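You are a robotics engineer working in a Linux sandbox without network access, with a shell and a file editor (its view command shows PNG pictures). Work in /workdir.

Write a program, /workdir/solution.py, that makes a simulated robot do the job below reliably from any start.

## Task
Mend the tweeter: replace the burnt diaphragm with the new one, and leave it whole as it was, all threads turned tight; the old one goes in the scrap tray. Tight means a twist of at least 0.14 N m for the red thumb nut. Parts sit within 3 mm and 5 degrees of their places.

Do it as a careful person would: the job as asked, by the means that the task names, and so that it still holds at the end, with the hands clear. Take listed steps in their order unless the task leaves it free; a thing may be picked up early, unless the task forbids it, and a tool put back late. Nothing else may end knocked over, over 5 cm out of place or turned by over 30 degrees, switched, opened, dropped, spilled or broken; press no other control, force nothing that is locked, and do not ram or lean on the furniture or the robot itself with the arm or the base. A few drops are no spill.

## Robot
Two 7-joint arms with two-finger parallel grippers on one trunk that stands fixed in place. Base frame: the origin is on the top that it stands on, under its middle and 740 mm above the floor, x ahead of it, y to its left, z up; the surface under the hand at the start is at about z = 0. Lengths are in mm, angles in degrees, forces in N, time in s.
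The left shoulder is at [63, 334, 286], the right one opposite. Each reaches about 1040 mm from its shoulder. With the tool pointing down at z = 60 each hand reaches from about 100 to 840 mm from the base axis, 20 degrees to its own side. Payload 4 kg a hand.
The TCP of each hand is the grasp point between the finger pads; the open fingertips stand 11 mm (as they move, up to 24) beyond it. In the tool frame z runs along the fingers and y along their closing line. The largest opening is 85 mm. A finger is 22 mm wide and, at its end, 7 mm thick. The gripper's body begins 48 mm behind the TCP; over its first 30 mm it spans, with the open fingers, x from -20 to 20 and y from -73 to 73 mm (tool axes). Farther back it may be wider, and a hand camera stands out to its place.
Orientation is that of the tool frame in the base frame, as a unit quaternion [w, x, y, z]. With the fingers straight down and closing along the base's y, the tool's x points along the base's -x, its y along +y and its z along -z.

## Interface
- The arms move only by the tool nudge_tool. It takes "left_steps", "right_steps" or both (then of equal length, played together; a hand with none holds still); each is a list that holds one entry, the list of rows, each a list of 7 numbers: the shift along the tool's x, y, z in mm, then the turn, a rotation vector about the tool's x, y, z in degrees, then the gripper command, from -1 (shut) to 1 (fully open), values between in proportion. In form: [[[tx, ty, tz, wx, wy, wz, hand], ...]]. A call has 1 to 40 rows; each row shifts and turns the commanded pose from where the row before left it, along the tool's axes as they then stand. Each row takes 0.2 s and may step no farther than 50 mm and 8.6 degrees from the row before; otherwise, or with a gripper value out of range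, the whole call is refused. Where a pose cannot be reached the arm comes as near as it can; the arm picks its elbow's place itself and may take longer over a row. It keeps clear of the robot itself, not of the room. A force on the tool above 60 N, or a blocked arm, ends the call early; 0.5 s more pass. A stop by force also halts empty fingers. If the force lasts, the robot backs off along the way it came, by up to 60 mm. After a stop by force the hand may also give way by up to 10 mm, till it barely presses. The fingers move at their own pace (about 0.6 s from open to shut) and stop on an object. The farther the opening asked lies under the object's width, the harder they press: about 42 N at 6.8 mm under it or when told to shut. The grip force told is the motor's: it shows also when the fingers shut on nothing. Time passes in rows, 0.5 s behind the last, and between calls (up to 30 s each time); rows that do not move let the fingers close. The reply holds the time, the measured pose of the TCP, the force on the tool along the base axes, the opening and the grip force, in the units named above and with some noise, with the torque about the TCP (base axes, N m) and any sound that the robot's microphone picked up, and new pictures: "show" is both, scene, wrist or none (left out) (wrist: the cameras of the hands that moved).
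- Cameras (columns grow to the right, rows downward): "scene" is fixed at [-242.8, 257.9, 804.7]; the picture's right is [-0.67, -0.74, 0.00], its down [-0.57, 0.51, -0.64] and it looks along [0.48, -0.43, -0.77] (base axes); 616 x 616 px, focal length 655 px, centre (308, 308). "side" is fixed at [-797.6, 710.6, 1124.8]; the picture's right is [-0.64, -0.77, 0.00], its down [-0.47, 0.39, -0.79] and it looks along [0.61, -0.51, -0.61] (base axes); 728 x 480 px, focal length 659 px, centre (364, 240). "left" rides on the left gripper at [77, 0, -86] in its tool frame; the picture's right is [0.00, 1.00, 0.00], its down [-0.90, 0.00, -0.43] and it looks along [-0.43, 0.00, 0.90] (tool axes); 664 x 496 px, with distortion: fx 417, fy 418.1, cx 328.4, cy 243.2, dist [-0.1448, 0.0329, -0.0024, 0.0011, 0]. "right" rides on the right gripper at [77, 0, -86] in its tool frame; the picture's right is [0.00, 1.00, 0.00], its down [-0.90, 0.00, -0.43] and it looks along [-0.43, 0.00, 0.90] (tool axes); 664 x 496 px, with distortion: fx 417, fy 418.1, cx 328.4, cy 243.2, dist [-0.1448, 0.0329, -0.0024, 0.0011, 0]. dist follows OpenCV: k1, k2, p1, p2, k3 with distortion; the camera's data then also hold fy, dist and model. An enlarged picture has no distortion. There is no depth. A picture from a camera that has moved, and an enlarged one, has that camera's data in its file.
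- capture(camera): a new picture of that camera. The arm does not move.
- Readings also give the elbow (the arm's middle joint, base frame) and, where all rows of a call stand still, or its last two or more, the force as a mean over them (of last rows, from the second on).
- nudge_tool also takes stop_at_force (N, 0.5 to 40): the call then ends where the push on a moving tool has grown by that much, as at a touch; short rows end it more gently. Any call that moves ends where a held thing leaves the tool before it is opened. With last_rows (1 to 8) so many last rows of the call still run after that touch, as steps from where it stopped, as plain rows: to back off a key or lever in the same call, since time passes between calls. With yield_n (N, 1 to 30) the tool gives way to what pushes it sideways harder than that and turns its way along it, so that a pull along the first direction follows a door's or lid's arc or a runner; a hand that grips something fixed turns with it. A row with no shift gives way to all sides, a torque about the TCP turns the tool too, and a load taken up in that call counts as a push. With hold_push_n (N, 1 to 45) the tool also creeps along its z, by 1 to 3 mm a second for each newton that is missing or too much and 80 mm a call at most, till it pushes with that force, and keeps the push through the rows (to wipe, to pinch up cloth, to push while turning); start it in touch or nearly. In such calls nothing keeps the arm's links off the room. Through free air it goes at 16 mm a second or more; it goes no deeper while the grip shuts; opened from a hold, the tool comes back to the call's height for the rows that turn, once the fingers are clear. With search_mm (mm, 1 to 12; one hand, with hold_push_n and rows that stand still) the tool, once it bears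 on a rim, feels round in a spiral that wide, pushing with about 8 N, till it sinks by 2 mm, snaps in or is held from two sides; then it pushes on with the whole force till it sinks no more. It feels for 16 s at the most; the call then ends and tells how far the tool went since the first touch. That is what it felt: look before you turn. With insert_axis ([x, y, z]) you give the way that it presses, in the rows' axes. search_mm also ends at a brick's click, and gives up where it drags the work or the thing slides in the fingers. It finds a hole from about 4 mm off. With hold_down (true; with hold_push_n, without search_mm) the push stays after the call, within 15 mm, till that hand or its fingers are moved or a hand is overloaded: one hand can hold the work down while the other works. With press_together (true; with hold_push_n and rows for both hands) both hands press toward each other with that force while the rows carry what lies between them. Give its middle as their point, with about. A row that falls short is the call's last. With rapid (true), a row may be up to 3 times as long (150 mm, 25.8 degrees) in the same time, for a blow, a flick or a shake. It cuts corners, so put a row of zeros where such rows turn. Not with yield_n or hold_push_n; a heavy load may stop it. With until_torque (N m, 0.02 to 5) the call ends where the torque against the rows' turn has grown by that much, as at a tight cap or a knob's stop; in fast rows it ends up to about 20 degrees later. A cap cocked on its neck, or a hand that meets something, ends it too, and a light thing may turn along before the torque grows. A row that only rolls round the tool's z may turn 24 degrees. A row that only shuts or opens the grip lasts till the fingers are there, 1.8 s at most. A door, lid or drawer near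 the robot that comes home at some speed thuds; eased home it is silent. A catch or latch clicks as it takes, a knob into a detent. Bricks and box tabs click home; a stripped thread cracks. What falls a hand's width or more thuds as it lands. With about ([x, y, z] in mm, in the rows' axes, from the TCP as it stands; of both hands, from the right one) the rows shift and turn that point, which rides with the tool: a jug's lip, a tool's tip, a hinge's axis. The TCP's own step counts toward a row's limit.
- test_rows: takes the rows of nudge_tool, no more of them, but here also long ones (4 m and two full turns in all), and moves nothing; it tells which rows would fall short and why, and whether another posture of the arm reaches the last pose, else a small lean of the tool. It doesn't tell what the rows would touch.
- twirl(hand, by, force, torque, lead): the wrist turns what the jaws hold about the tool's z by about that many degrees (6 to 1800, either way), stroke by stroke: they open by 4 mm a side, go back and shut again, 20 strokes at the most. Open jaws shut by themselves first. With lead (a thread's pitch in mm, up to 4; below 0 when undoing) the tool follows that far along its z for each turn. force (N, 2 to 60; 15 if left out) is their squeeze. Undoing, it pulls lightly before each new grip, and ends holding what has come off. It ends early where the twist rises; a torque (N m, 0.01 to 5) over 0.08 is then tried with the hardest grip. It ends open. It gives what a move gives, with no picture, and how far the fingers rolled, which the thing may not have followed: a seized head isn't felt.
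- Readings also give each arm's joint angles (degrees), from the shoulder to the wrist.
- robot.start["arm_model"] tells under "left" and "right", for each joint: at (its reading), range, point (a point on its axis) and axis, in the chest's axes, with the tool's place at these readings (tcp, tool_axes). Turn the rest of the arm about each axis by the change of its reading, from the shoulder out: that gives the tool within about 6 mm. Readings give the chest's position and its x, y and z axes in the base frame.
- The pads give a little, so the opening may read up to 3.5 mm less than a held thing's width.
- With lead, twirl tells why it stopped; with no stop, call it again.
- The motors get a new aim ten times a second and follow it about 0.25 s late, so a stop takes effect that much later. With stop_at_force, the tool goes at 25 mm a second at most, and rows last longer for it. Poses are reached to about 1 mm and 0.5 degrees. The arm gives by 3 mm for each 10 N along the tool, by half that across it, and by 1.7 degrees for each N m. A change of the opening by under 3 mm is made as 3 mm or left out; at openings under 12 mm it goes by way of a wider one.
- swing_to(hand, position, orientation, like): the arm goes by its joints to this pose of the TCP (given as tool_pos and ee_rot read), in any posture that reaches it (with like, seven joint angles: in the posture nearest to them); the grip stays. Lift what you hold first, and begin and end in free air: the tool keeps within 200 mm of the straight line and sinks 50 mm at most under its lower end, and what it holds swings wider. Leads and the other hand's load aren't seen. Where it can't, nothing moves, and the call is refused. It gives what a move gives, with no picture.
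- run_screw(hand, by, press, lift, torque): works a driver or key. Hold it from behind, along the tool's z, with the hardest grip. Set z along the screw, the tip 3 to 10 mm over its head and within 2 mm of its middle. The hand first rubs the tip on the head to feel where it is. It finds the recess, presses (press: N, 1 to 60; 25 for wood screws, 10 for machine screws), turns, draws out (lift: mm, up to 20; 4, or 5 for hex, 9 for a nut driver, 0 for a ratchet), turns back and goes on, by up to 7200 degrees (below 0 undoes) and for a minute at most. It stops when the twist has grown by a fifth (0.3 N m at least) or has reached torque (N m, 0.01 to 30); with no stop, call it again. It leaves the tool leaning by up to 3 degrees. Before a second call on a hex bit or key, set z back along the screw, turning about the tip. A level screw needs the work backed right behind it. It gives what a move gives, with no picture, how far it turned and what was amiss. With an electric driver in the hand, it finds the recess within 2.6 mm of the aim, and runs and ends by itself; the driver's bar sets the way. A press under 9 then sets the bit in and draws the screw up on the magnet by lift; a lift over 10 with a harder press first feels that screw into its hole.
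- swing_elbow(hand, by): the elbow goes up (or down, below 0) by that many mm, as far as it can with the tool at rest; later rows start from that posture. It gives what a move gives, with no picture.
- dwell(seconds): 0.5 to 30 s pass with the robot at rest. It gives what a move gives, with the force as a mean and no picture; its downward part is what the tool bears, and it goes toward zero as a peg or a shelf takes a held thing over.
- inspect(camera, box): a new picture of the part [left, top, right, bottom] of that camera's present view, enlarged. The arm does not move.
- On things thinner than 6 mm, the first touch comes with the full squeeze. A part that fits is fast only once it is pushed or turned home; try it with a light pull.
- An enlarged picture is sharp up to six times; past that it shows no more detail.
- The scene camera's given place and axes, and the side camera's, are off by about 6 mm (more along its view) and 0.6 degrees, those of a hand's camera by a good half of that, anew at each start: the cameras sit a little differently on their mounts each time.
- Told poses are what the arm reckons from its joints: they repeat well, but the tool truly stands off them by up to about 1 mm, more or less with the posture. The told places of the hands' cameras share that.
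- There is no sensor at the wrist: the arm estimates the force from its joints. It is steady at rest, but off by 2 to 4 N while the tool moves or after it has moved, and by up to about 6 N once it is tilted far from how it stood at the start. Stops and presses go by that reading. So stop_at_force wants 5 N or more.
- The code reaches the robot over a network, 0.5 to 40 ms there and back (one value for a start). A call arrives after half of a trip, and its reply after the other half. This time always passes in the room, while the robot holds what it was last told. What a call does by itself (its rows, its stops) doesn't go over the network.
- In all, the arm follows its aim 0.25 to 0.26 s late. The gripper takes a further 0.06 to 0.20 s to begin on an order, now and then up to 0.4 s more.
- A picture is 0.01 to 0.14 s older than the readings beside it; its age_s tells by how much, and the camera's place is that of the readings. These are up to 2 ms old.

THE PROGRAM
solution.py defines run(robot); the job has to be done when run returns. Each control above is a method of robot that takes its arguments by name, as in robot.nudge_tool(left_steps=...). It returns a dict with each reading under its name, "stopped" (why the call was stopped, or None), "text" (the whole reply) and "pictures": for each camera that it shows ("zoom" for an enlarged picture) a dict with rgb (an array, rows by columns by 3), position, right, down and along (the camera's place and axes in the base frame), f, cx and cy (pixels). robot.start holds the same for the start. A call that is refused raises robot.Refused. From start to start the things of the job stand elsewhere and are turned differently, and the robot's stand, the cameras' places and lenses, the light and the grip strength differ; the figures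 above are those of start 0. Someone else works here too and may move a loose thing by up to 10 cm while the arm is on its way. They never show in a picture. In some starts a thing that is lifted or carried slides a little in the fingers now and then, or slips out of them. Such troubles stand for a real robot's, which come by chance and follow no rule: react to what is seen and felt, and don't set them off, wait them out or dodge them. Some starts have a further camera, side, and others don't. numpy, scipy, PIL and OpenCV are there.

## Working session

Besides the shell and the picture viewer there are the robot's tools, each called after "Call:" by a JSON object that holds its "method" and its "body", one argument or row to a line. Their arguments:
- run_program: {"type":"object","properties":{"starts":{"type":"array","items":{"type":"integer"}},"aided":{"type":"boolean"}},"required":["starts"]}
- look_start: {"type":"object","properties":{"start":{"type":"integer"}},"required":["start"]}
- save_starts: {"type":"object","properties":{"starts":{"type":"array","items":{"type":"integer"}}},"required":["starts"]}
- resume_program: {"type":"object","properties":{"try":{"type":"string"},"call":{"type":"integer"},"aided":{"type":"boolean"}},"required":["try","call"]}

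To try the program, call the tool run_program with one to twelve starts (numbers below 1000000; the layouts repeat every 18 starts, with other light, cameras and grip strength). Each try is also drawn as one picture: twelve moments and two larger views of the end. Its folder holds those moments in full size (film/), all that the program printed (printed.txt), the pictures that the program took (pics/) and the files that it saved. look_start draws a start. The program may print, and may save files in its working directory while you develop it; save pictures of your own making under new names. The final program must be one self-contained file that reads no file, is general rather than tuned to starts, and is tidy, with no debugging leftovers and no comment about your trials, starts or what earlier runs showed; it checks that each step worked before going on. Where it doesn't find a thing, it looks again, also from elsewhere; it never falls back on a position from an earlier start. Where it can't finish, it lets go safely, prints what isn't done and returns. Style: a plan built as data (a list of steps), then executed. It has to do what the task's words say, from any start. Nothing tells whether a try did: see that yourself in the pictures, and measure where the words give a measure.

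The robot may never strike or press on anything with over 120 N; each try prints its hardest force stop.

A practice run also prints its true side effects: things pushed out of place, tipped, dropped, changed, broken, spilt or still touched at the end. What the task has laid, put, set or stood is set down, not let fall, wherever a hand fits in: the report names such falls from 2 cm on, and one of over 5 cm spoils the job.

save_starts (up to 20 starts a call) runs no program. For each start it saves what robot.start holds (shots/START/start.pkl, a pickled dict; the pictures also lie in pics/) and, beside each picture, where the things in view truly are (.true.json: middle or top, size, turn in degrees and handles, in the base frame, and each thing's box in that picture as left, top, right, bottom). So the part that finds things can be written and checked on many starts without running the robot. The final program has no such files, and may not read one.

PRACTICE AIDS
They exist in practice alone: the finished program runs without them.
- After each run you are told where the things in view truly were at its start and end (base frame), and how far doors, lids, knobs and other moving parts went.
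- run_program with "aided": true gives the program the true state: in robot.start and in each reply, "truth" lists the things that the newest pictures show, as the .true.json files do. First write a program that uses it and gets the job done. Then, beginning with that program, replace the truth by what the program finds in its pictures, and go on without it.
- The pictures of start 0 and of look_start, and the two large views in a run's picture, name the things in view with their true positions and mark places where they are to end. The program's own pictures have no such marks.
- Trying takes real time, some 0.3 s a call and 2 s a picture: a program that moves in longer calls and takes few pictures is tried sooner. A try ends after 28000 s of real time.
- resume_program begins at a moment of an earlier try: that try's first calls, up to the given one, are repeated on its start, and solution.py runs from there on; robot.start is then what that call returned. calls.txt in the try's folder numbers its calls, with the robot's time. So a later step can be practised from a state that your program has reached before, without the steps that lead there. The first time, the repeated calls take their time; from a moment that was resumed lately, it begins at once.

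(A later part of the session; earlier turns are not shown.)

```bash
cd /workdir; cat src/e_arm.py src/f_bench.py
```

```text
# ---------------------------------------------------------------- the arms

UPPER_ARM, FOREARM, WRIST = 420.8, 314.4, 309.5
WIDEST = 85.0
DOWN = np.diag([1.0, -1.0, -1.0])


class Dropped(Trouble):
    """What the hand held has slipped out."""


def tool_axes(azimuth, lean=0.0, up=UP):
    """Fingers against up, the camera on the side of the azimuth; a lean above 0 raises the camera."""
    return turn(tilt_vector(up)) @ turn(UP * azimuth) @ DOWN @ turn((0, lean, 0))


def azimuth_of(tool):
    return yaw_of(tool @ pose(axes=DOWN))


def rolled(tool, angle):
    return tool @ pose(axes=turn(UP * angle))


def fingertip(opening):
    """How far the fingertips stand beyond the TCP."""
    return math.sqrt(57.5 ** 2 - (opening / 2 - 5.5) ** 2) - 33


def hand_points(opening):
    """Points on the outside of the hand, in the tool's frame."""
    half, tip = opening / 2, fingertip(opening)
    finger = [(half, tip), (half + 7, tip), (half + 14, tip - 14), (half + 24, tip - 36), (min(half + 38, 73), -48)]
    points = [(x, side * y, z) for y, z in finger for x in (-11, 0, 11) for side in (-1, 1)]
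    points += [(x, y, -48) for x in (-20, 20) for y in (-30, 0, 30)]
    points += [(x, y, z) for x in (55, 78, 100) for y in (-22, 0, 22) for z in (-70, -115)]
    points += [(85, y, z) for y in (-45, 0, 45) for z in (-150, -200)]
    points += [radius * heading(angle) + UP * z for angle in range(0, 360, 45)
               for radius, z in ((40, -80), (46, -130), (48, -190), (48, -250), (55, -310))]
    return np.array(points, float)


class Arm:
    """One arm with its hand and camera. Rows count from the commanded pose, so that is kept as aim."""

    def __init__(self, robot, side):
        self.robot, self.side = robot, side
        self.sign = 1 if side == "right" else -1
        joints = np.array(robot.start["arm_model"][side]["point"][:2]) + robot.start["chest position"]
        self.shoulder = np.array([*joints[0, :2], joints[1, 2]])
        self.held = self.grip = None
        self.note(robot.start)
        self.aim, self.opening = self.pose, min(self.gap, WIDEST)
        self.lens = robot.start["pictures"].get(side) or robot.capture(camera=side)["pictures"][side]
        camera = View(self.lens)
        self.mount = inverse(self.pose) @ pose(camera.eye, camera.axes)
        self.fix, self.gains = np.zeros(6), None

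    def note(self, reply):
        w, x, y, z = reply[f"{self.side}_ee_rot"]
        self.pose = pose(reply[f"{self.side}_tool_pos"], Rotation.from_quat([x, y, z, w]).as_matrix())
        self.gap = reply[f"{self.side}_finger_gap"]
        if self.held:
            self.held.pose = self.pose @ self.grip
        return reply

    def call(self, control, **arguments):
        try:
            return getattr(self.robot, control)(**arguments)
        except self.robot.Refused as refusal:
            raise Trouble(f"{control} was refused: {refusal}") from None

    def rows(self, goals, step=30.0):
        rows, here = [], self.aim
        for goal in goals:
            way = goal[:3, 3] - here[:3, 3]
            swing = Rotation.from_matrix(here[:3, :3].T @ goal[:3, :3]).as_rotvec(degrees=True)
            spin = 23.9 if np.linalg.norm(way) + np.linalg.norm(swing[:2]) < 1e-5 else 8.0
            count = math.ceil(max(np.linalg.norm(way) / step, np.linalg.norm(swing) / spin, 1))
            for k in range(count):
                shift = (here[:3, :3] @ turn(swing * k / count)).T @ way / count
                rows.append(np.round([*shift, *swing / count, 2 * self.opening / WIDEST - 1], 4).tolist())
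            here = goal
        return rows

    def move(self, *goals, step=30.0, touch=None):
        """Go through the poses. With touch, stop at that force, and tell whether it came."""
        rows = self.rows(goals, step)
        options = {"stop_at_force": touch} if touch else {}
        for first in range(0, len(rows), 40):
            start = self.aim
            reply = self.note(self.call("nudge_tool", **{f"{self.side}_steps": [rows[first:first + 40]]}, **options))
            for row in rows[first:first + 40]:
                self.aim = self.aim @ pose(row[:3], turn(row[3:6]))
            stopped = reply["stopped"] or ""
            touched = "row's line" in stopped
            short = "out of reach" in reply["text"]
            if touched:
                way = unit(self.aim[:3, 3] - start[:3, 3])
                self.aim = pose(start[:3, 3] + way * (way @ (self.pose[:3, 3] - start[:3, 3])), self.aim[:3, :3])
            elif stopped or short:
                self.aim = self.pose
            if self.held and self.gap < self.held.width - 4:
                part, self.held = self.held, None
                part.lost = True
                raise Dropped(f"the {part.name} slipped out of the fingers")
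            if touched:
                return True
            if stopped or short:
                raise Trouble(f"the {self.side} arm did not get there: {stopped or 'out of reach'}")
        return False

    def steer(self, goal, **options):
        """Move by as much as the measured pose lies off the goal, which takes out the joints' friction."""
        return self.move(pose(self.aim[:3, 3] + goal[:3, 3] - self.pose[:3, 3], goal[:3, :3]), **options)

    def rise(self, by, **options):
        return self.move(shifted(self.aim, UP * by), **options)

    def roll(self, angle, rise=0.0):
        """Turn about the tool's z, clockwise as seen from above, and rise half way."""
        middle = rolled(self.aim, angle / 2)
        lifted = [shifted(middle, UP * rise)] if rise else []
        self.move(middle, *lifted, shifted(rolled(middle, angle / 2), UP * rise))

    def free_roll(self, tool, direction):
        """How far the tool can roll that way from this pose without the arm meeting a limit or the robot."""
        for angle in (160, 135, 110, 85, 60, 35):
            rows = self.rows([tool, rolled(tool, direction * angle)])
            if "fall short" not in self.call("test_rows", **{f"{self.side}_steps": [rows]})["text"]:
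                return angle
        return 0

    def set_jaws(self, opening):
        self.opening = float(np.clip(opening, 0, WIDEST))
        self.move(self.aim)

    def swing_to(self, tool):
        """Go by the joints, into the posture with the elbow up."""
        out = apply(tool, -UP * WRIST) - self.shoulder
        span = np.linalg.norm(out)
        elbow = 180 - math.degrees(math.acos((UPPER_ARM ** 2 + FOREARM ** 2 - span ** 2) / (2 * UPPER_ARM * FOREARM)))
        shoulder = math.degrees(math.acos(out[2] / span)
                                - math.acos((UPPER_ARM ** 2 + span ** 2 - FOREARM ** 2) / (2 * UPPER_ARM * span)))
        like = [self.sign * bearing(out), shoulder, 0, elbow, 0, 180 - shoulder - elbow, self.sign * self.twist(tool)]
        x, y, z, w = Rotation.from_matrix(tool[:3, :3]).as_quat()
        reply = self.note(self.call("swing_to", hand=self.side, position=tool[:3, 3].tolist(),
                                    orientation=[float(q) for q in (w, x, y, z)], like=[float(q) for q in like]))
        self.aim = self.pose if reply["stopped"] else tool

    def twirl(self, **arguments):
        reply = self.note(self.call("twirl", hand=self.side, **arguments))
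        self.aim, self.opening = self.pose, self.gap
        return reply

    def outward(self, point):
        """The azimuth from the shoulder to that point; with the camera there, the wrist is in mid range."""
        return bearing(point - self.shoulder)

    def twist(self, tool):
        return wrap(azimuth_of(tool) - self.outward(tool[:3, 3]))

    def strain(self, tool):
        """By how much the pose lies outside the arm's easy reach."""
        out = apply(tool, -UP * WRIST) - self.shoulder
        span = np.linalg.norm(out)
        return max(0.0, 262 - span, span - 708, 200 - np.linalg.norm(out[:2]))

    def path(self, goal):
        """Poses along the straight way to the goal; the wrist turns the way round that keeps off its limits."""
        start = self.aim
        way = goal[:3, 3] - start[:3, 3]
        twists = self.twist(start), self.twist(goal)
        slants = tilt_vector(-start[:3, 2]), tilt_vector(-goal[:3, 2])
        swing = abs(twists[1] - twists[0]) + np.linalg.norm(slants[1] - slants[0])
        poses = []
        for done in np.linspace(0, 1, 1 + math.ceil(max(np.linalg.norm(way) / 22, swing / 6.5, 1))):
            point = start[:3, 3] + done * way
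            azimuth = self.outward(point) + twists[0] + done * (twists[1] - twists[0])
            poses.append(pose(point, turn(slants[0] + done * (slants[1] - slants[0])) @ tool_axes(azimuth)))
        return poses

    def held_lean(self):
        """The lean of the tool at which the held part stands upright."""
        return math.degrees(math.atan2(self.grip[0, 2], -self.grip[2, 2]))

    def body(self, opening=None):
        """Points on the hand and on what it holds, in the tool's frame."""
        points = hand_points(self.gap if opening is None else opening)
        return np.vstack([points, apply(self.grip, self.held.shape.rims[::12])]) if self.held else points

    def camera(self, tool):
        """The camera's view at that pose of the tool, for projecting."""
        right, down, along, position = (tool @ self.mount)[:3].T
        return View({**self.lens, "position": position, "right": right, "down": down, "along": along}, self.fix)

    def look(self):
        picture = self.call("capture", camera=self.side)["pictures"][self.side]
        if self.gains is None:
            self.gains = white_balance(picture)
        return View(picture, self.fix, self.gains)

    def zoom(self, point, radius):
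        camera = self.camera(self.pose)
        half = np.minimum(max(radius * camera.scale(point), 42) * np.array([4 / 3, 1]), camera.size / 2 - 2)
        middle = np.clip(camera.project(point), half, camera.size - half)
        corners = [int(k) for k in (*(middle - half), *(middle + half))]
        picture = self.call("inspect", camera=self.side, box=corners)["pictures"]["zoom"]
        return View(picture, self.fix, np.ones(3) if self.gains is None else self.gains)


# ---------------------------------------------------------------- the bench

TALLEST = 270.0


def distance_in(mask):
    """How far each cell lies inside the mask."""
    return cv2.distanceTransform(mask.astype(np.uint8), cv2.DIST_L2, 5) * CELL


def grown(heights, by):
    return cv2.dilate(heights, band(0, by).astype(np.uint8))


class Bench:
    """What is known of the table top and of the things on it. Ground not seen as bare counts as tall."""

    def __init__(self, shoulders):
        self.parts = make_parts()
        self.tweeter = self.tray = None
        self.bare = np.zeros(CELLS.shape[:2], bool)
        self.low = np.zeros(CELLS.shape[:2], bool)
        self.robot = np.zeros(CELLS.shape[:2], np.float32)
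        for middle, radius, height in [((0, 0), 70, 125), ((0, 0), 28, 500)] + [(s, 58, 350) for s in shoulders]:
            self.robot[within(middle, radius)] = height

    def add(self, view):
        near = within(view.eye, 450)
        self.bare |= near & (from_above(view, "table", 0) > 0.5)
        self.low |= near & (from_above(view, "slate", 8) > 0.5)

    def seat_of(self, part):
        return self.tweeter @ upright(part.seat[0], 0, part.seat[1])

    def put_tweeter(self, place):
        """Note where the tweeter stands, and with it all that sits on it."""
        old, self.tweeter = self.tweeter, levelled(place, 0)
        for part in self.parts.values():
            if part.seated:
                part.pose = self.seat_of(part) if old is None else self.tweeter @ inverse(old) @ part.pose

    def assembly(self):
        seated = [part for part in self.parts.values() if part.seated]
        return Shape("any", *MAGNET.columns, *(c for part in seated for c in part.shape.columns_at(*part.seat)))

    def solids(self, but=()):
        """The (shape, pose) pairs of the magnet and of the parts whose place is known."""
        parts = [(p.shape, p.pose) for p in self.parts.values() if p.pose is not None and not p.lost and p not in but]
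        return parts + ([] if self.tweeter is None else [(MAGNET, self.tweeter)])

    def tray_edge(self):
        """How far each cell lies outside the tray."""
        local = (CELLS - self.tray[:2, 3]) @ self.tray[:2, :2]
        return (abs(local) - TRAY_SIZE[:2] / 2).max(-1)

    def heights(self, but=()):
        for shape, place in self.solids():
            self.low |= within(place[:2, 3], shape.radius + (35 if shape is MAGNET else 15))
        if self.tray is not None:
            self.low |= self.tray_edge() < 15
        unknown = distance_in(~(self.bare | self.low))
        heights = np.clip(3 * (unknown - 6), 0, TALLEST)
        if self.tray is not None:
            edge = self.tray_edge()
            heights[edge < 0] = np.where(edge[edge < 0] > -6, TRAY_SIZE[2], 4)
        for shape, place in self.solids(but):
            slope = math.sin(math.radians(tilt(place)))
            for x, z0, z1, _, outer in shape.layers:
                ends = apply(place, [(x, 0, z0), (x, 0, z1)])
                spot = within(ends.mean(0), outer + slope * (z1 - z0) / 2)
                heights[spot] = np.maximum(heights[spot], ends[:, 2].max() + slope * outer)
        return heights

    def crowding(self, but=()):
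        """A function that tells how badly some points run into, or come close to, what stands on the table."""
        tight = np.maximum(self.heights(but), self.robot)
        loose = [grown(tight, by) for by in (5, 14)]

        def crowding(points):
            cells, total = cell_of(points), 0.0
            for heights, weight in zip([tight] + loose, (8.0, 2.0, 0.6)):
                depths = np.clip(heights[cells] + 0.5 - points[:, 2], 0, 30)
                total += weight * (depths.max() + 0.05 * depths.sum())
            return total
        return crowding

    def free_spots(self, room, but=()):
        """Bare spots with that much room round them, the handiest first."""
        clear = cv2.morphologyEx(self.bare.astype(np.uint8), cv2.MORPH_CLOSE, np.ones((3, 3))) > 0
        space = distance_in(clear & (self.heights(but) + self.robot == 0))
        margin = np.minimum(distance_in(self.bare | self.low), 110)
        cost = np.linalg.norm(CELLS - self.tweeter[:2, 3], axis=-1) - 0.8 * margin + 6 * np.maximum(room + 12 - space, 0)
        fits = (space >= room)[::3, ::3]
        return CELLS[::3, ::3][fits][np.argsort(cost[::3, ::3][fits])]
```

```bash
cd /workdir; cat src/g_job.py
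```

```text
# ---------------------------------------------------------------- moving, looking, picking and placing

HOVER = 45.0
FAR_VIEW, NEAR_VIEW = 440.0, 185.0
LEAST_LEAN, MOST_LEAN = -32.0, 66.0


class Worker:
    """The robot's basic skills. One arm works at a time while the other is parked."""

    def __init__(self, robot):
        self.robot = robot
        self.arms = [Arm(robot, "left"), Arm(robot, "right")]
        self.arm = self.main = None
        self.bench = Bench([arm.shoulder for arm in self.arms])
        self.parts = self.bench.parts
        self.tweeter_lost = False

    def arm_for(self, point):
        return min(self.arms, key=lambda arm: abs(np.linalg.norm((point - arm.shoulder)[:2]) - 490))

    def use(self, arm, point):
        """Park the other arm, turned farther aside if the work lies close by it."""
        if arm is self.arm:
            return
        idle, = (other for other in self.arms if other is not arm)
        aside = 60 if np.linalg.norm((point - idle.shoulder)[:2]) < 380 else 25
        for each, azimuth, z in ((idle, -idle.sign * aside, 450), (arm, arm.sign * 25, 380)):
            each.opening = WIDEST
            each.rise(max(0.0, 345 - each.aim[2, 3]))
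            each.swing_to(pose((*(each.shoulder + 300 * heading(azimuth))[:2], z), tool_axes(azimuth)))
        self.arm = arm

    def choose(self, options, opening, but=()):
        """The handiest of the (tool pose, cost) options, by reach and by room for the hand."""
        arm, crowding, points = self.arm, self.bench.crowding(but), hand_points(opening)

        def cost(option):
            tool, own = option
            twist = abs(arm.twist(tool))
            return own + 4 * arm.strain(tool) + 0.06 * twist + 2 * max(0.0, twist - 125) + crowding(apply(tool, points))
        return min(options, key=cost)[0]

    def travel(self, goal):
        """Go there no higher than it takes to clear what stands on the way."""
        arm = self.arm
        points, heights = arm.body(), self.bench.heights()
        fingers = points[:, 2] > -50
        floor = np.maximum(grown(heights, 15) + 10, HOVER - 3)
        path = arm.path(goal)
        lifts = []
        for tool in path:
            world = apply(tool, points)
            needed = np.where(fingers, floor[cell_of(world)], heights[cell_of(world)]) - world[:, 2]
            lifts.append(max(0.0, min(needed.max(), TALLEST + 50 - tool[2, 3])))
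        lifts = [max(lifts[max(k - 1, 0):k + 2]) for k in range(len(lifts))]
        poses = [shifted(tool, UP * lift) for tool, lift in zip(path, lifts)]
        arm.move(*poses[0 if lifts[0] else 1:], *([goal] if lifts[-1] else []))

    def face(self, point, distance, azimuths=None, leans=(25, 12, 0, 38)):
        """Aim the hand's camera at the point from that far."""
        arm, options = self.arm, []
        for azimuth in arm.outward(point) + np.arange(-120, 121, 20) if azimuths is None else azimuths:
            for lean in leans:
                axes = tool_axes(azimuth, lean)
                sight = apply(arm.mount, distance * unit(np.array([0, -0.08, 1])))
                options.append((pose(point - axes @ sight, axes), 0.3 * abs(lean - leans[0])))
        arm.opening = WIDEST
        self.travel(self.choose(options, WIDEST))

    def overview(self, point):
        self.face(np.array([*point[:2], 0.0]), FAR_VIEW)
        view = self.arm.look()
        self.bench.add(view)
        return view

    def two_views(self, point, radius):
        """Close pictures of the point from two sides."""
        self.face(point, NEAR_VIEW, leans=(0, 12, 25))
        first, azimuth = self.arm.zoom(point, radius), azimuth_of(self.arm.aim)
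        self.face(point, NEAR_VIEW, azimuth + np.array([-110, -90, -70, 70, 90, 110]), (0, 12, -12, 25))
        return [first, self.arm.zoom(point, radius)]

    def fixed_views(self):
        cameras = [name for name in ("scene", "side") if name in self.robot.start["pictures"]]
        pictures = [self.robot.capture(camera=name)["pictures"][name] for name in cameras]
        return [View(picture, gains=white_balance(picture)) for picture in pictures]

    def search(self, spot, hint):
        """Yield the poses that spot sees: first from over the hint, then where the fixed cameras point, then all round."""
        def lookouts():
            if hint is not None:
                yield hint
            sightings = [sighting for view in self.fixed_views() for sighting in spot(view)]
            yield from (place[:3, 3] for _, place in sorted(sightings, key=lambda sighting: -sighting[0])[:3])
            middle = self.arm.aim[:3, 3] if hint is None else hint
            yield from (middle + reach * heading(angle) for reach in (120, 300) for angle in range(0, 360, 60))

        tried = []
        for point in lookouts():
            if point[0] < 80 or not 150 < np.linalg.norm((point - self.arm.shoulder)[:2]) < 900:
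                continue
            try:
                view = self.overview(point)
            except Trouble:
                continue
            tall = distance_in(~(self.bench.bare | self.bench.low))
            for _, place in sorted(spot(view), key=lambda sighting: -sighting[0]):
                if tall[cell_of(place[:3, 3])] < 75 and sum(apart(place, other) < 15 for other in tried) < 2:
                    tried.append(place)
                    yield place

    def find_tweeter_again(self):
        bench, shape = self.bench, self.bench.assembly()
        self.use(self.main, bench.tweeter[:3, 3])
        for place in self.search(spot_magnet, bench.tweeter[:3, 3]):
            bench.put_tweeter(upright(*place[:2, 3], 0, yaw_of(bench.tweeter)))
            views = self.two_views(apply(place, UP * PLATE), 85)
            place = sweep(shape, bench.tweeter, views, grid(14, 0.8))
            place = sweep(shape, place, views, grid(1.6, 0.8), np.arange(-180, 180, 1.5))
            place, match = refine(shape, place, views, (3, 3, 0.5, 0, 0, 3))
            if match > 0.42:
                bench.put_tweeter(place)
                self.tweeter_lost = False
                return
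        raise Trouble("the tweeter is nowhere to be seen")

    def find_tray(self, hint=None):
        for place in self.search(spot_tray, hint):
            self.bench.tray = place
            return
        raise Trouble("the scrap tray is nowhere to be seen")

    def spotter(self, part):
        """A function that spots the part in a view, and no like part that is known to lie elsewhere."""
        twins = [other.pose for other in self.parts.values() if other is not part and other.shape is part.shape
                 and not other.lost]

        def spot(view):
            sightings = spot_part(view, part.shape, 0) + spot_part(view, part.shape, PLATE + 10)
            sights = [(twin[:3, 3], view.project(apply(twin, UP * 8))) for twin in twins]
            return [(score, place) for score, place in sightings if all(
                np.linalg.norm(view.project(apply(place, UP * 8)) - pixel) > 12 * view.scale(at) for at, pixel in sights)]
        return spot

    def examine(self, part, point):
        """Work out from two sides how the part lies near that point, if it does."""
        point = np.array([*point[:2], max(point[2], min(self.bench.heights([part])[cell_of(point)], 90)) + 8])
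        views = self.two_views(point, part.shape.radius + 38)
        others = self.bench.solids(but=[part])
        place, match = fit_lying(part.shape, blob_middle(part.shape, point, views), views, others)
        if match < 0.85 * part.match:
            return False
        lowest = apply(place, part.shape.rims)[:, 2].min()
        part.pose = levelled(place, 0) if tilt(place) < 4 and lowest < 2 else place
        part.lost = False
        return True

    def find(self, part):
        for place in self.search(self.spotter(part), None if part.pose is None else part.middle):
            self.bench.low |= within(place[:2, 3], part.shape.radius + 15)
            if self.examine(part, place[:3, 3]):
                return
        raise Trouble(f"the {part.name} is nowhere to be seen")

    def measure(self, part, reach=9.0):
        """Fit the part where it is believed to lie, from where the hand is. Returns its pose, or None."""
        view = self.arm.zoom(part.middle, part.shape.radius + reach + 6)
        others = self.bench.solids(but=[part])
        place = sweep(part.shape, part.pose, [view], grid(reach, 0.6), (0,) if part.shape.round else range(-6, 7, 2), others)
        place, match = refine(part.shape, place, [view], (3, 3, 0.1, 0.1, 0.1, 3), others=others)
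        return place if match >= part.match else None

    def grasps(self, part):
        """The (tool pose, cost) options for taking the part as it lies."""
        axis, slant = part.pose[:3, 2], tilt(part.pose)
        outward, yaw = self.arm.outward(part.middle), yaw_of(part.pose)
        azimuths, leans, up = outward + np.arange(-135, 136, 15), (0, 8, -8, 16, -16, 24, -24, 32), UP
        low = apply(part.pose, UP * part.grip_height)
        if slant < 45:
            up = axis
            if not part.shape.round:
                azimuths = (yaw + 90, yaw - 90)
            elif part.seated:
                azimuths = (outward,) if part.shape is NUT else (yaw, yaw + 180)
        else:
            bottom = apply(part.pose, part.shape.rims)[:, 2].min()
            low = np.array([*part.middle[:2], max(bottom + 2.5, part.middle[2] - 12)])
            if slant < 160:
                azimuths = (bearing(axis), bearing(axis) + 180)
            leans = (LEAST_LEAN, -24, -16, -8, 0, 8, 16)
        options = []
        for azimuth in azimuths:
            for lean in (0,) if part.seated else leans:
                axes = tool_axes(azimuth, lean, up)
                pad = low + up * 11 * (math.cos(math.radians(lean)) + abs(math.sin(math.radians(lean))))
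                tool = pose(pad - axes[:, 2] * (fingertip(part.width) - 11), axes)
                held_lean = math.degrees(math.atan2(axis @ axes[:, 0], -axis @ axes[:, 2]))
                beyond = max(0.0, held_lean - MOST_LEAN, LEAST_LEAN - held_lean)
                options.append((tool, 1.5 * (abs(lean) if slant < 45 else beyond)))
        return options

    def reach_for(self, part):
        """Bring the open fingers round the part, after a last look at it."""
        opening = part.width + (12 if part.shape is NUT else 16)
        for _ in range(5):
            if part.seated and self.tweeter_lost:
                self.find_tweeter_again()
            if part.lost:
                self.find(part)
            self.use(self.arm_to_take(part), part.middle)
            arm = self.arm
            tool = self.choose(self.grasps(part), opening, but=[part])
            arm.opening = opening
            self.travel(shifted(tool, UP * HOVER))
            place = self.measure(part)
            if place is not None and (part.seated or apart(place, part.pose) < 7):
                break
            self.tweeter_lost |= part.seated
            part.lost = not part.seated
        else:
            raise Trouble(f"the {part.name} can't be made out")
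        if part.seated:
            spin = 0 if part.shape.round else wrap(yaw_of(place) - yaw_of(self.bench.tweeter), 180)
            self.bench.put_tweeter(shifted(self.bench.tweeter @ upright(0, 0, 0, spin), place[:3, 3] - part.pose[:3, 3]))
        part.pose = place
        tool = min((option for option, _ in self.grasps(part)), key=lambda option: np.linalg.norm(option - tool))
        if arm.move(shifted(tool, UP * 7), step=5, touch=8) or arm.steer(tool, step=3.5, touch=8):
            if arm.pose[2, 3] > tool[2, 3] + 2.5:
                part.lost = not part.seated
                raise Trouble(f"the fingers met something on their way to the {part.name}")
        return tool

    def arm_to_take(self, part):
        """The main arm, unless only the other one reaches the part."""
        distance = np.linalg.norm((part.middle - self.main.shoulder)[:2])
        return self.main if 150 < distance < 800 else self.arm_for(part.middle)

    def close_on(self, part, squeeze=7.0):
        self.arm.set_jaws(part.width - squeeze)
        if not part.width - 3.5 < self.arm.gap < part.width + 2.5:
            self.tweeter_lost |= part.seated
            part.lost = not part.seated
            raise Trouble(f"the jaws did not close on the {part.name}")

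    def hold(self, part):
        """Note that the part now goes with the hand; the jaws have centred and squared it."""
        arm = self.arm
        grip = inverse(arm.pose) @ part.pose
        middle = apply(grip, UP * part.shape.height / 2) * (1, 0, 1)
        axis = unit(grip[:3, 2] * (1, 0, 1))
        axes = turn(np.degrees(np.cross(grip[:3, 2], axis))) @ grip[:3, :3]
        arm.held, arm.grip = part, pose(middle - axis * part.shape.height / 2, axes)
        part.seated = False

    def pick(self, part):
        self.reach_for(part)
        self.close_on(part)
        rise = part.engagement + 6 if part.seated else 10
        self.hold(part)
        self.arm.rise(rise, step=8)

    def check_grip(self):
        """See how the part now lies between the fingers, as it may have slid."""
        arm, part = self.arm, self.arm.held
        view = arm.zoom(part.middle, part.shape.radius + 10)
        frame, spin = arm.pose[:3, :3], 0 if part.shape.round else 3
        place, match = refine(part.shape, part.pose, [view], (1, 1, 0.1, 0.1, 0.1, spin), frame)
        if match < part.match or np.linalg.norm(place[:3, 3] - part.pose[:3, 3]) > 1.0:
            fits = []
            for pitch in range(-24, 25, 6):
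                axes = turn(frame[:, 1] * pitch) @ part.pose[:3, :3]
                place = pose(part.middle - axes[:, 2] * part.shape.height / 2, axes)
                yaws = (0,) if part.shape.round else range(-9, 10, 3)
                place = sweep(part.shape, place, [view], grid(9, 0.6, frame[:, 0], frame[:, 2]), yaws)
                fits.append(refine(part.shape, place, [view], (4, 1, 4, 0.1, 6, spin), frame))
            place, match = max(fits, key=lambda fit: fit[1])
            if match < 0.85 * part.match:
                raise Trouble(f"the {part.name} can't be made out between the fingers")
        arm.grip = inverse(arm.pose) @ place
        part.pose = place

    def tool_over(self, point, azimuth, lean):
        """The tool's pose at which the held part's middle is over the point and its lowest edge at the point's height."""
        arm = self.arm
        carried = pose(axes=tool_axes(azimuth, lean)) @ arm.grip
        middle = apply(carried, UP * arm.held.shape.height / 2)
        lowest = apply(carried, arm.held.shape.rims)[:, 2].min()
        return pose(point - (*middle[:2], lowest), tool_axes(azimuth, lean))

    def lower(self, tool, beyond=4.0):
        """Sink straight down to that pose and on till something bears. Returns how far above the pose that was."""
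        arm = self.arm
        if not arm.move(shifted(arm.aim, UP * (tool[2, 3] - beyond - arm.pose[2, 3])), step=2, touch=5):
            return -math.inf
        return arm.pose[2, 3] - tool[2, 3]

    def let_go(self):
        arm, part = self.arm, self.arm.held
        arm.held = None
        arm.set_jaws(part.width + 12)
        arm.rise(HOVER, step=15)
        return part

    def set_down(self, options, support):
        """Lower the held part by the handiest of the options, and let go once it rests."""
        arm, part = self.arm, self.arm.held
        tool = self.choose(options, part.width + 12, but=[part])
        self.travel(shifted(tool, UP * (HOVER - 2)))
        touched = arm.move(shifted(tool, UP * 8), step=5, touch=6)
        early = arm.pose[2, 3] - tool[2, 3] if touched else self.lower(tool, beyond=9)
        if not -8 < early < 12:
            self.bench.bare[within(part.middle, part.shape.radius)] = False
            arm.rise(HOVER)
            raise Trouble(f"the {part.name} found no rest there")
        self.let_go()
        part.lost = tilt(part.pose) > 20 or abs(early) > 3
        if not part.lost:
            part.pose = levelled(part.pose, support)

    def set_aside(self):
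        """Put the held part on a bare spot, upright or as near to that as the wrist allows."""
        arm, part = self.arm, self.arm.held
        wanted = arm.held_lean()
        lean = next((float(np.clip(angle, LEAST_LEAN, MOST_LEAN)) for angle, slack in (
            (wanted, 28), (wanted - math.copysign(90, wanted), 6), (wrap(wanted + 180), 30))
            if LEAST_LEAN - slack <= angle <= MOST_LEAN + slack), 0.0)
        room = 70 if abs(wanted) > 45 else part.shape.radius + (20 if part.shape is NUT else 14)
        spots = [spot for spot in self.bench.free_spots(room, but=[part])
                 if all(290 < np.linalg.norm(spot - each.shoulder[:2]) < 640 for each in (arm, self.main))]
        if not spots:
            self.overview(self.bench.tweeter[:3, 3])
            raise Trouble(f"no room to put the {part.name} down")
        self.set_down([(self.tool_over(np.array([*spot, 0]), arm.outward(np.array([*spot, 0])) + twist, lean), 0.3 * rank)
                       for rank, spot in enumerate(spots[:40:4]) for twist in range(-120, 121, 20)], 0)

    def recover(self):
        """After trouble: put down what is held, open the fingers and draw back."""
        arm = self.arm
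        if arm is None:
            return
        for _ in range(3):
            try:
                if arm.held:
                    arm.rise(arm.held.engagement, step=8)
                    self.set_aside()
                else:
                    arm.set_jaws(max(arm.opening, arm.gap + 10))
                    arm.rise(max(0.0, min(HOVER, 200 - arm.aim[2, 3])), step=15)
                return
            except Trouble as trouble:
                print(f"  {trouble}")
```

```bash
cd /workdir; cat src/h_steps.py src/z_dev.py
```

```text
# ---------------------------------------------------------------- the steps of the repair

THREAD = 6.0 * 360  # the turn that takes a nut from its seat to the end of its stud; the pitch is 1 mm
TIGHT = 0.28  # N m, twice the least that counts as tight


class Repair(Worker):
    """The steps. Each may be run again after trouble, and goes on from how things then stand."""

    def find_tweeter(self):
        sightings = [sighting for view in self.fixed_views() for sighting in spot_tweeter(view)]
        hint = max(sightings, key=lambda sighting: sighting[0])[1][:3, 3] if sightings else None
        ahead = np.array([350.0, 0, 0])
        self.use(self.arm_for(ahead if hint is None else hint), ahead if hint is None else hint)
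        for place in self.search(spot_tweeter, hint):
            self.main = self.arm_for(place[:3, 3])
            self.use(self.main, place[:3, 3])
            if self.calibrate_on(place):
                return
        raise Trouble("the tweeter is nowhere to be seen")

    def calibrate_on(self, place):
        """Look at the two nuts from several sides, which tells their place and the camera's true mounting."""
        arm, sightings = self.arm, []
        for distance, twists in ((FAR_VIEW - 80, None), (NEAR_VIEW, (0,)), (NEAR_VIEW, (110, 90, 70)),
                                 (NEAR_VIEW, (-110, -90, -70))):
            top = apply(place, UP * (NUT_SEAT + NUT.height))
            if twists is None:
                self.overview(top)
            else:
                self.face(top, distance, arm.outward(top) + np.array(twists), (0,))
            view = arm.zoom(top, 72)
            shifts = layered(grid(11, 1), unit(view.eye - top), np.arange(-12, 13, 4))
            place = sweep(NUT_PAIR, place, [view], shifts, range(-8, 9, 2) if not sightings else (-1, 0, 1))
            place, match = refine(NUT_PAIR, place, [view], (5, 5, 8, 0.5, 0.5, 3))
            if match < 0.5:
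                return False
            sightings.append((view, place))
            fix, place, miss = calibrate(sightings)
            if miss > 6:
                return False
            arm.fix = fix
            self.bench.tweeter = None
            self.bench.put_tweeter(place)
            self.bench.add(arm.look())
        return True

    def find_the_rest(self):
        new = self.parts["new diaphragm"]
        self.find_tray()
        for place in self.search(self.spotter(new), None):
            new.pose, new.lost = place, True
            return
        raise Trouble("the new diaphragm is nowhere to be seen")

    def pulls_free(self):
        """Pull lightly on the gripped nut, and tell whether it follows."""
        arm = self.arm
        start = arm.aim
        arm.move(shifted(arm.aim, UP * 3.6))
        free = arm.aim[2, 3] - arm.pose[2, 3] < 1.6
        if not free:
            arm.move(start)
        return free

    def stroke_ends(self, tool):
        """The least and the most twist of the wrist at that pose over a nut."""
        ends = -self.arm.free_roll(tool, 1), self.arm.free_roll(tool, -1)
        if ends[1] - ends[0] < 60:
            raise Trouble("the wrist has no room to turn the nut")
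        return ends

    def regrip(self, nut, twist):
        self.arm.set_jaws(nut.width + 8)
        self.arm.roll(self.arm.twist(self.arm.aim) - twist)
        self.close_on(nut)

    def unscrew(self, name):
        nut = self.parts[name]
        if nut.seated:
            tool = self.reach_for(nut)
            arm = self.arm
            arm.move(tool)
            least, most = self.stroke_ends(tool)
            self.close_on(nut, squeeze=nut.width)
            turned = 360 * (nut.pose[2, 3] - NUT_SEAT)
            while True:
                angle = most - arm.twist(arm.aim)
                if turned < THREAD:
                    angle = min(angle, THREAD + 90 - turned)
                rise = np.clip(THREAD - turned, 0, angle) / 360
                arm.roll(-angle, rise)
                turned += angle
                nut.pose = shifted(nut.pose, UP * rise)
                if turned > THREAD - 250 and self.pulls_free():
                    break
                if turned > 2 * THREAD:
                    raise Trouble(f"the {name} doesn't come off")
                self.regrip(nut, least)
            nut.pose = shifted(nut.pose, UP * 3.6)
            self.hold(nut)
            arm.rise(10, step=8)
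            self.set_aside()
        self.clear_away(nut)

    def take_off(self, name):
        part = self.parts[name]
        if part.seated:
            self.pick(part)
            self.set_aside()
        self.clear_away(part)

    def clear_away(self, part):
        """Make sure that the part lies on the table, out of the way of the work on the tweeter."""
        for _ in range(3):
            if part.lost:
                self.find(part)
            if apart(part.pose, self.bench.tweeter) > MAGNET.radius and part.middle[2] < 45:
                return
            self.pick(part)
            self.set_aside()
        raise Trouble(f"the {part.name} is still on the tweeter")

    def in_tray(self, part):
        return self.bench.tray_edge()[cell_of(part.middle)] < -20 and part.middle[2] < TRAY_SIZE[2] + 5

    def scrap(self, name):
        part, bench = self.parts[name], self.bench
        if part.lost:
            self.find(part)
            self.find_tray(bench.tray[:3, 3])
        if self.in_tray(part):
            return
        self.pick(part)
        arm = self.arm
        for _ in range(3):
            options = [(self.tool_over(apply(bench.tray, (x, y, 4)), arm.outward(bench.tray[:3, 3]) + twist,
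                                       arm.held_lean() + lean), abs(lean) + 0.3 * math.hypot(x, y))
                       for x in (-24, -12, 0, 12, 24) for y in (-12, 0, 12) for twist in range(-90, 91, 15)
                       for lean in (0, -8, -16, -24, 8, 16)]
            tool = self.choose(options, part.width + 12, but=[part])
            self.travel(shifted(tool, UP * 95))
            sightings = spot_tray(arm.look())
            if not sightings:
                self.set_aside()
                self.find_tray(bench.tray[:3, 3])
                raise Trouble("the scrap tray had been moved")
            moved = apart(bench.tray, sightings[0][1]) > 9 or abs(wrap(yaw_of(inverse(bench.tray) @ sightings[0][1]), 180)) > 12
            if not moved:
                break
            bench.tray = sightings[0][1]
        self.set_down([(tool, 0)], 4)
        place = self.measure(part, reach=14)
        part.lost = place is None
        if part.lost:
            raise Trouble(f"the {name} is not where it was put")
        part.pose = place
        if not self.in_tray(part):
            raise Trouble(f"the {name} is not in the tray")

    def pick_upright(self, part):
        """End with the part held level in the main hand, by way of the table if it lies awkwardly."""
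        for _ in range(6):
            self.pick(part)
            if self.arm is self.main and abs(self.arm.held_lean()) < 5:
                return
            self.set_aside()
        raise Trouble(f"the {part.name} won't stand upright")

    def line_up(self, part, azimuth, z):
        """Look past the held part at what it goes onto. Returns the tool's pose for the part's underside at z there."""
        arm, bench = self.arm, self.bench

        def goal():
            spin = 0 if part.shape.round else wrap(
                yaw_of(bench.tweeter) - yaw_of(pose(axes=tool_axes(azimuth, arm.held_lean())) @ arm.grip), 180)
            return self.tool_over(np.array([*bench.seat_of(part)[:2, 3], z]), azimuth + spin, arm.held_lean())

        back, rise = {NUT: (4, 30), COVER: (60, 72)}.get(part.shape, (48, 48))
        self.travel(shifted(goal(), UP * rise - back * heading(azimuth)))
        self.check_grip()
        if abs(arm.held_lean()) > 10:
            raise Trouble(f"the {part.name} has turned between the fingers")
        seat = apply(bench.seat_of(part), UP * 5)
        view = arm.zoom(seat, {NUT: 22, COVER: 66}.get(part.shape, 42))
        others, spin = [(part.shape, part.pose)], 0 if part.shape.round else 3
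        place = sweep(part.mate, bench.tweeter, [view], grid(8, 0.5), np.arange(-2 * spin, 2 * spin + 1), others)
        place, match = refine(part.mate, place, [view], (3, 3, 0.1, 0, 0, spin), others=others)
        if match < 0.45:
            self.tweeter_lost = True
            raise Trouble(f"the seat of the {part.name} is not where it was")
        bench.put_tweeter(place)
        return goal()

    def land(self, tool, engagement):
        """Come down on that pose in short steps, each aimed anew. Returns how far above it the part bears."""
        self.arm.move(pose((*tool[:2, 3], self.arm.aim[2, 3]), tool[:3, :3]))
        for above in (12, 7.5, 4.5, 2):
            if self.arm.steer(shifted(tool, UP * (engagement + above)), step=4, touch=6):
                return self.arm.pose[2, 3] - tool[2, 3]
        return self.lower(tool)

    def put_on(self, name):
        part = self.parts[name]
        if self.tweeter_lost:
            self.find_tweeter_again()
        if not part.seated:
            self.pick_upright(part)
            arm = self.arm
            seat = self.bench.seat_of(part)
            yaw = yaw_of(seat) + (0 if part.shape.round else 90)
            options = [(self.tool_over(seat[:3, 3], yaw + side, 0), 0) for side in (0, 180)]
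            azimuth = azimuth_of(self.choose(options, part.width + 12, but=[part]))
            for miss in ((0, 0), (1, 0), (-1, 0), (0, 1), (0, -1)):
                tool = self.line_up(part, azimuth, part.seat[1])
                if abs(self.land(tool @ pose((*miss, 0)), part.engagement)) < 2.8:
                    break
                arm.move(shifted(arm.aim, UP * (tool[2, 3] + part.engagement + 8 - arm.aim[2, 3])), step=8)
            else:
                self.tweeter_lost = True
                raise Trouble(f"the {name} doesn't go into its seat")
            self.let_go()
        self.check_seated(part)

    def check_seated(self, part):
        seat, others = self.bench.seat_of(part), self.bench.solids(but=[part])
        views = self.two_views(apply(seat, UP * part.shape.height), part.shape.radius + 8)
        place = sweep(part.shape, seat, views, layered(grid(3, 0.6), UP, np.arange(-1, 7)), others=others)
        place, match = refine(part.shape, place, views, (3, 3, 3, 5, 5, 0 if part.shape.round else 3), others=others)
        seen = match > 0.85 * part.match
        if seen and apart(place, seat) < 2.2 and abs(place[2, 3] - seat[2, 3]) < 1.6 and tilt(place) < 3:
            part.pose, part.seated, part.lost = levelled(place, seat[2, 3]), True, False
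            return
        part.pose, part.seated, part.lost = place, False, not seen
        raise Trouble(f"the {part.name} is not down in its seat")

    def start_thread(self, nut):
        """Set the nut on its stud and turn it till the thread holds. Returns the ends of the wrist's stroke."""
        self.pick_upright(nut)
        arm = self.arm
        top = np.array([*self.bench.seat_of(nut)[:2, 3], NUT_SEAT + THREAD / 360])
        tool = self.tool_over(top, arm.outward(top), 0)
        self.travel(shifted(tool, UP * 30))
        least, most = self.stroke_ends(tool)
        for miss in ((0, 0), (0.9, 0), (-0.9, 0), (0, 0.9), (0, -0.9)):
            tool = self.line_up(nut, arm.outward(top) + most, top[2])
            early = self.land(tool @ pose((*miss, 0)), 2)
            if abs(early) < 3.5:
                stud = upright(*nut.pose[:2, 3])
                start = pose((*arm.aim[:2, 3], tool[2, 3] - 1), arm.aim[:3, :3])
                arm.move(*(stud @ upright(0, 0, -angle / 360, -angle) @ inverse(stud) @ start
                           for angle in np.linspace(0, most - least, math.ceil((most - least) / 7.9) + 1)))
                if not self.pulls_free():
                    arm.held = None
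                    nut.seated = True
                    nut.pose = shifted(self.bench.seat_of(nut), UP * (THREAD - (most - least)) / 360)
                    return least, most
            arm.rise(14, step=8)
        self.tweeter_lost = True
        raise Trouble(f"the {nut.name} doesn't catch on its thread")

    def screw_on(self, name):
        nut = self.parts[name]
        if self.tweeter_lost:
            self.find_tweeter_again()
        if nut.seated:
            least, most = self.stroke_ends(self.reach_for(nut))
        else:
            least, most = self.start_thread(nut)
        arm = self.arm
        arm.set_jaws(nut.width + 8)
        tool, _ = self.grasps(nut)[0]
        arm.move(pose(tool[:3, 3], tool_axes(azimuth_of(arm.aim))))
        while nut.pose[2, 3] > NUT_SEAT + 0.25:
            angle = min(most - least, 360 * (nut.pose[2, 3] - NUT_SEAT - 0.2))
            self.regrip(nut, max(least + angle, min(most, angle + 60)))
            arm.roll(angle, -angle / 360)
            nut.pose = shifted(nut.pose, -UP * angle / 360)
        stops = 0
        for _ in range(5):
            reply = arm.twirl(by=400, force=20, torque=TIGHT, lead=1)
            stops = stops + 1 if "torque asked for" in reply["text"] else 0
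            if stops == 2:
                break
            arm.move(shifted(arm.aim, UP * max(0.0, tool[2, 3] - THREAD / 360 - arm.aim[2, 3])))
        else:
            raise Trouble(f"the {name} doesn't come tight")
        arm.opening = nut.width + 12
        arm.rise(HOVER, step=15)
        try:
            self.check_seated(nut)
        finally:
            nut.seated, nut.lost = True, False

    def check_scrap(self, name):
        part = self.parts[name]
        self.find_tray(self.bench.tray[:3, 3])
        if not any(self.bench.tray_edge()[cell_of(place[:3, 3])] < -20 for _, place in spot_part(self.arm.look(), part.shape, 4)):
            part.lost = True
            self.scrap(name)

    def draw_back(self):
        self.overview(self.bench.tweeter[:3, 3])


Step = namedtuple("Step", "title action arguments")

PLAN = [
    Step("find the tweeter", Repair.find_tweeter, ()),
    Step("find the scrap tray and the new diaphragm", Repair.find_the_rest, ()),
    Step("take off the first nut", Repair.unscrew, ("first nut",)),
    Step("take off the second nut", Repair.unscrew, ("second nut",)),
    Step("take off the cover", Repair.take_off, ("cover",)),
    Step("take off the clamp ring", Repair.take_off, ("clamp ring",)),
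    Step("put the burnt diaphragm in the scrap tray", Repair.scrap, ("burnt diaphragm",)),
    Step("seat the new diaphragm", Repair.put_on, ("new diaphragm",)),
    Step("put the clamp ring back", Repair.put_on, ("clamp ring",)),
    Step("put the cover back", Repair.put_on, ("cover",)),
    Step("screw the first nut tight", Repair.screw_on, ("first nut",)),
    Step("screw the second nut tight", Repair.screw_on, ("second nut",)),
    Step("see that the burnt diaphragm is still in the tray", Repair.check_scrap, ("burnt diaphragm",)),
    Step("draw the hand back", Repair.draw_back, ()),
]
ATTEMPTS = 6


def carry_out(repair, step):
    for _ in range(ATTEMPTS):
        try:
            step.action(repair, *step.arguments)
            return True
        except Trouble as trouble:
            print(f"  {trouble}")
            repair.recover()
    return False


def run(robot):
    repair = Repair(robot)
    for number, step in enumerate(PLAN):
        print(f"{number + 1}. {step.title}")
        if not carry_out(repair, step):
            print("Not done: " + "; ".join(left.title for left in PLAN[number:]) + ".")
            return
    print("The tweeter is mended.")


# ================================================================ DEV ONLY
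import time as _time, traceback as _tb, sys as _sys, builtins as _b
np.set_printoptions(precision=1, suppress=True, linewidth=220)
_LOG = open("log.txt", "w", buffering=1)
_S = {"t": 0.0, "truth": {}, "n": 0, "brief": [], "pic": 0}
def _log(*a): _b.print("%6.1f #%d" % (_S["t"], _S["n"]), *a, file=_LOG)
def print(*a):
    _log("**", *a); _S["brief"].append("%.0f " % _S["t"] + " ".join(map(str, a)))
def _p(m): return "None" if m is None else "%s yaw %.1f tilt %.1f" % (m[:3, 3].round(2).tolist(), yaw_of(m), tilt(m))
def _true(*names):
    for k, v in _S["truth"].items():
        if any(n in k for n in names):
            for t in v: _log("      TRUE", k, t.get("centre", t.get("top")), t.get("yaw"), t.get("tilt"), t.get("foot_top_z"))
class _Spy:
    def __init__(s, robot): s.r = robot; s.start = robot.start; s.Refused = robot.Refused
    def __getattr__(s, name):
        def f(**k):
            _S["n"] += 1
            o = getattr(s.r, name)(**k)
            _S["t"] = o.get("time", _S["t"])
            d = {}
            for t in o.get("truth") or (): d.setdefault(t["name"], []).append(t)
            _S["truth"].update(d)
            h = k.get("hand") or ("left" if "left_steps" in k else "right" if "right_steps" in k else None)
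            x = [l[:150] for l in o["text"].split("\n") if not l.startswith(("left_", "right_", "chest", "time", "stops so")) and "allow a turn" not in l and "row's line" not in l]
            if h and name != "test_rows":
                q = o[h + "_joint angles"]; rows = k.get(h + "_steps", [[]])[0]
                _log("   ", name[:5], h[0], len(rows), o[h + "_tool_pos"], "F", o[h + "_wrist_force"], "g", o[h + "_finger_gap"], o[h + "_grip_force"], "q", [round(a) for a in q], "TOUCH" if "row's line" in (o["stopped"] or "") else "", x or "")
            elif name == "test_rows" and "short" in o["text"]: _log("    test", o["text"][:160])
            elif o.get("pictures"): _log("    pic", name, k)
            return o
        return f
def _wrap(owner, name, before=None, after=None):
    g = globals(); f = g[name] if owner is None else getattr(owner, name)
    def w(*a, **k):
        t = _time.process_time()
        if before: before(*a, **k)
        r = f(*a, **k)
        if after: after(r, *a, **k)
        return r
    if owner is None: g[name] = w
    else: setattr(owner, name, w)
_NAMES = {id(v): k for k, v in globals().items() if isinstance(v, Shape)}
_depth = [0]
def _ref(r, shape, *a, **k):
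    if not _depth[0]: _log("  refine", _NAMES.get(id(shape), "mate"), _p(r[0]), "match %.2f" % r[1])
_wrap(None, "refine", after=_ref)
def _fl0(*a, **k): _depth[0] = 1
def _fl1(r, shape, middle, *a): _depth[0] = 0; _log("  lying", _NAMES.get(id(shape)), "from", middle, _p(r[0]), "match %.2f" % r[1])
_wrap(None, "fit_lying", _fl0, _fl1)
_wrap(None, "calibrate", after=lambda r, s: _log("  calib", r[0].round(2).tolist(), _p(r[1]), "miss %.1f" % r[2]))
for _n in ("spot_tweeter", "spot_tray", "spot_magnet", "spot_part"):
    _wrap(None, _n, after=lambda r, *a, _n=_n: _log("  " + _n, [("%.2f" % s, p[:3, 3].round().tolist(), round(yaw_of(p))) for s, p in r]))
_KEY = {"first nut": "nut", "second nut": "nut", "cover": "cover", "clamp ring": "ring", "burnt diaphragm": "burnt", "new diaphragm": "new"}
for _n in ("measure", "examine", "check_seated"):
    _wrap(Repair, _n, lambda s, part, *a, _n=_n, **k: _log(" >" + _n, part.name, _p(part.pose)), lambda r, s, part, *a, **k: _true(_KEY[part.name]))
for _n in ("reach_for", "find", "pick_upright"):
    _wrap(Repair, _n, lambda s, part, *a, _n=_n, **k: _log(" >" + _n, part.name))
_wrap(Repair, "check_grip", lambda s: _log(" >check_grip", _p(s.arm.grip @ pose(axes=DOWN))), lambda r, s: _log("  grip", _p(s.arm.grip @ pose(axes=DOWN)), "lean %.1f" % s.arm.held_lean()))
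_wrap(Repair, "line_up", after=lambda r, s, part, *a: (_log("  line_up", r[:3, 3].round(2).tolist(), "az %.1f" % azimuth_of(r)), _true("magnet", _KEY[part.name])))
_wrap(Repair, "land", after=lambda r, *a: print("    land %.2f" % r))
_wrap(Repair, "lower", after=lambda r, *a, **k: _log("  lower %.2f" % r))
_wrap(Repair, "pulls_free", after=lambda r, s: _log("  pull", r))
_wrap(Repair, "stroke_ends", after=lambda r, *a: _log("  ends", r))
_wrap(Repair, "set_aside", lambda s: _log(" >set_aside"))
_wrap(Repair, "travel", lambda s, g: _log("  travel", g[:3, 3], "twist %.0f lean %.0f" % (s.arm.twist(g), tilt(g @ pose(axes=DOWN)))))
def _map(s, name):
    h = np.maximum(s.bench.heights(), s.bench.robot)
    im = cv2.applyColorMap(np.uint8(np.clip(h, 0, 255)), cv2.COLORMAP_JET); im[(h == 0) & s.bench.bare] = (150, 180, 200); im[(h == 0) & ~s.bench.bare] = (120, 120, 120)
    cv2.imwrite(name, im[::-1, ::-1])
_run = run
def run(robot):
    t0 = _time.time(); keep = []
    _wrap(Repair, "__init__", after=lambda r, s, *a: keep.append(s))
    _wrap(Repair, "set_aside", after=lambda r, s: _map(s, "map.png"))
    try: _run(_Spy(robot))
    except Exception: print(_tb.format_exc()[-900:])
    _b.print("\n".join(l for l in _S["brief"] if not l.split()[1].endswith(".") or l is _S["brief"][-1])[-1500:])
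    _b.print("sim %.0f wall %.0f cpu %.0f calls %d" % (_S["t"], _time.time() - t0, _time.process_time(), _S["n"]))
```

```bash
cd /workdir; w/build
```

```text
1611 solution.py
```

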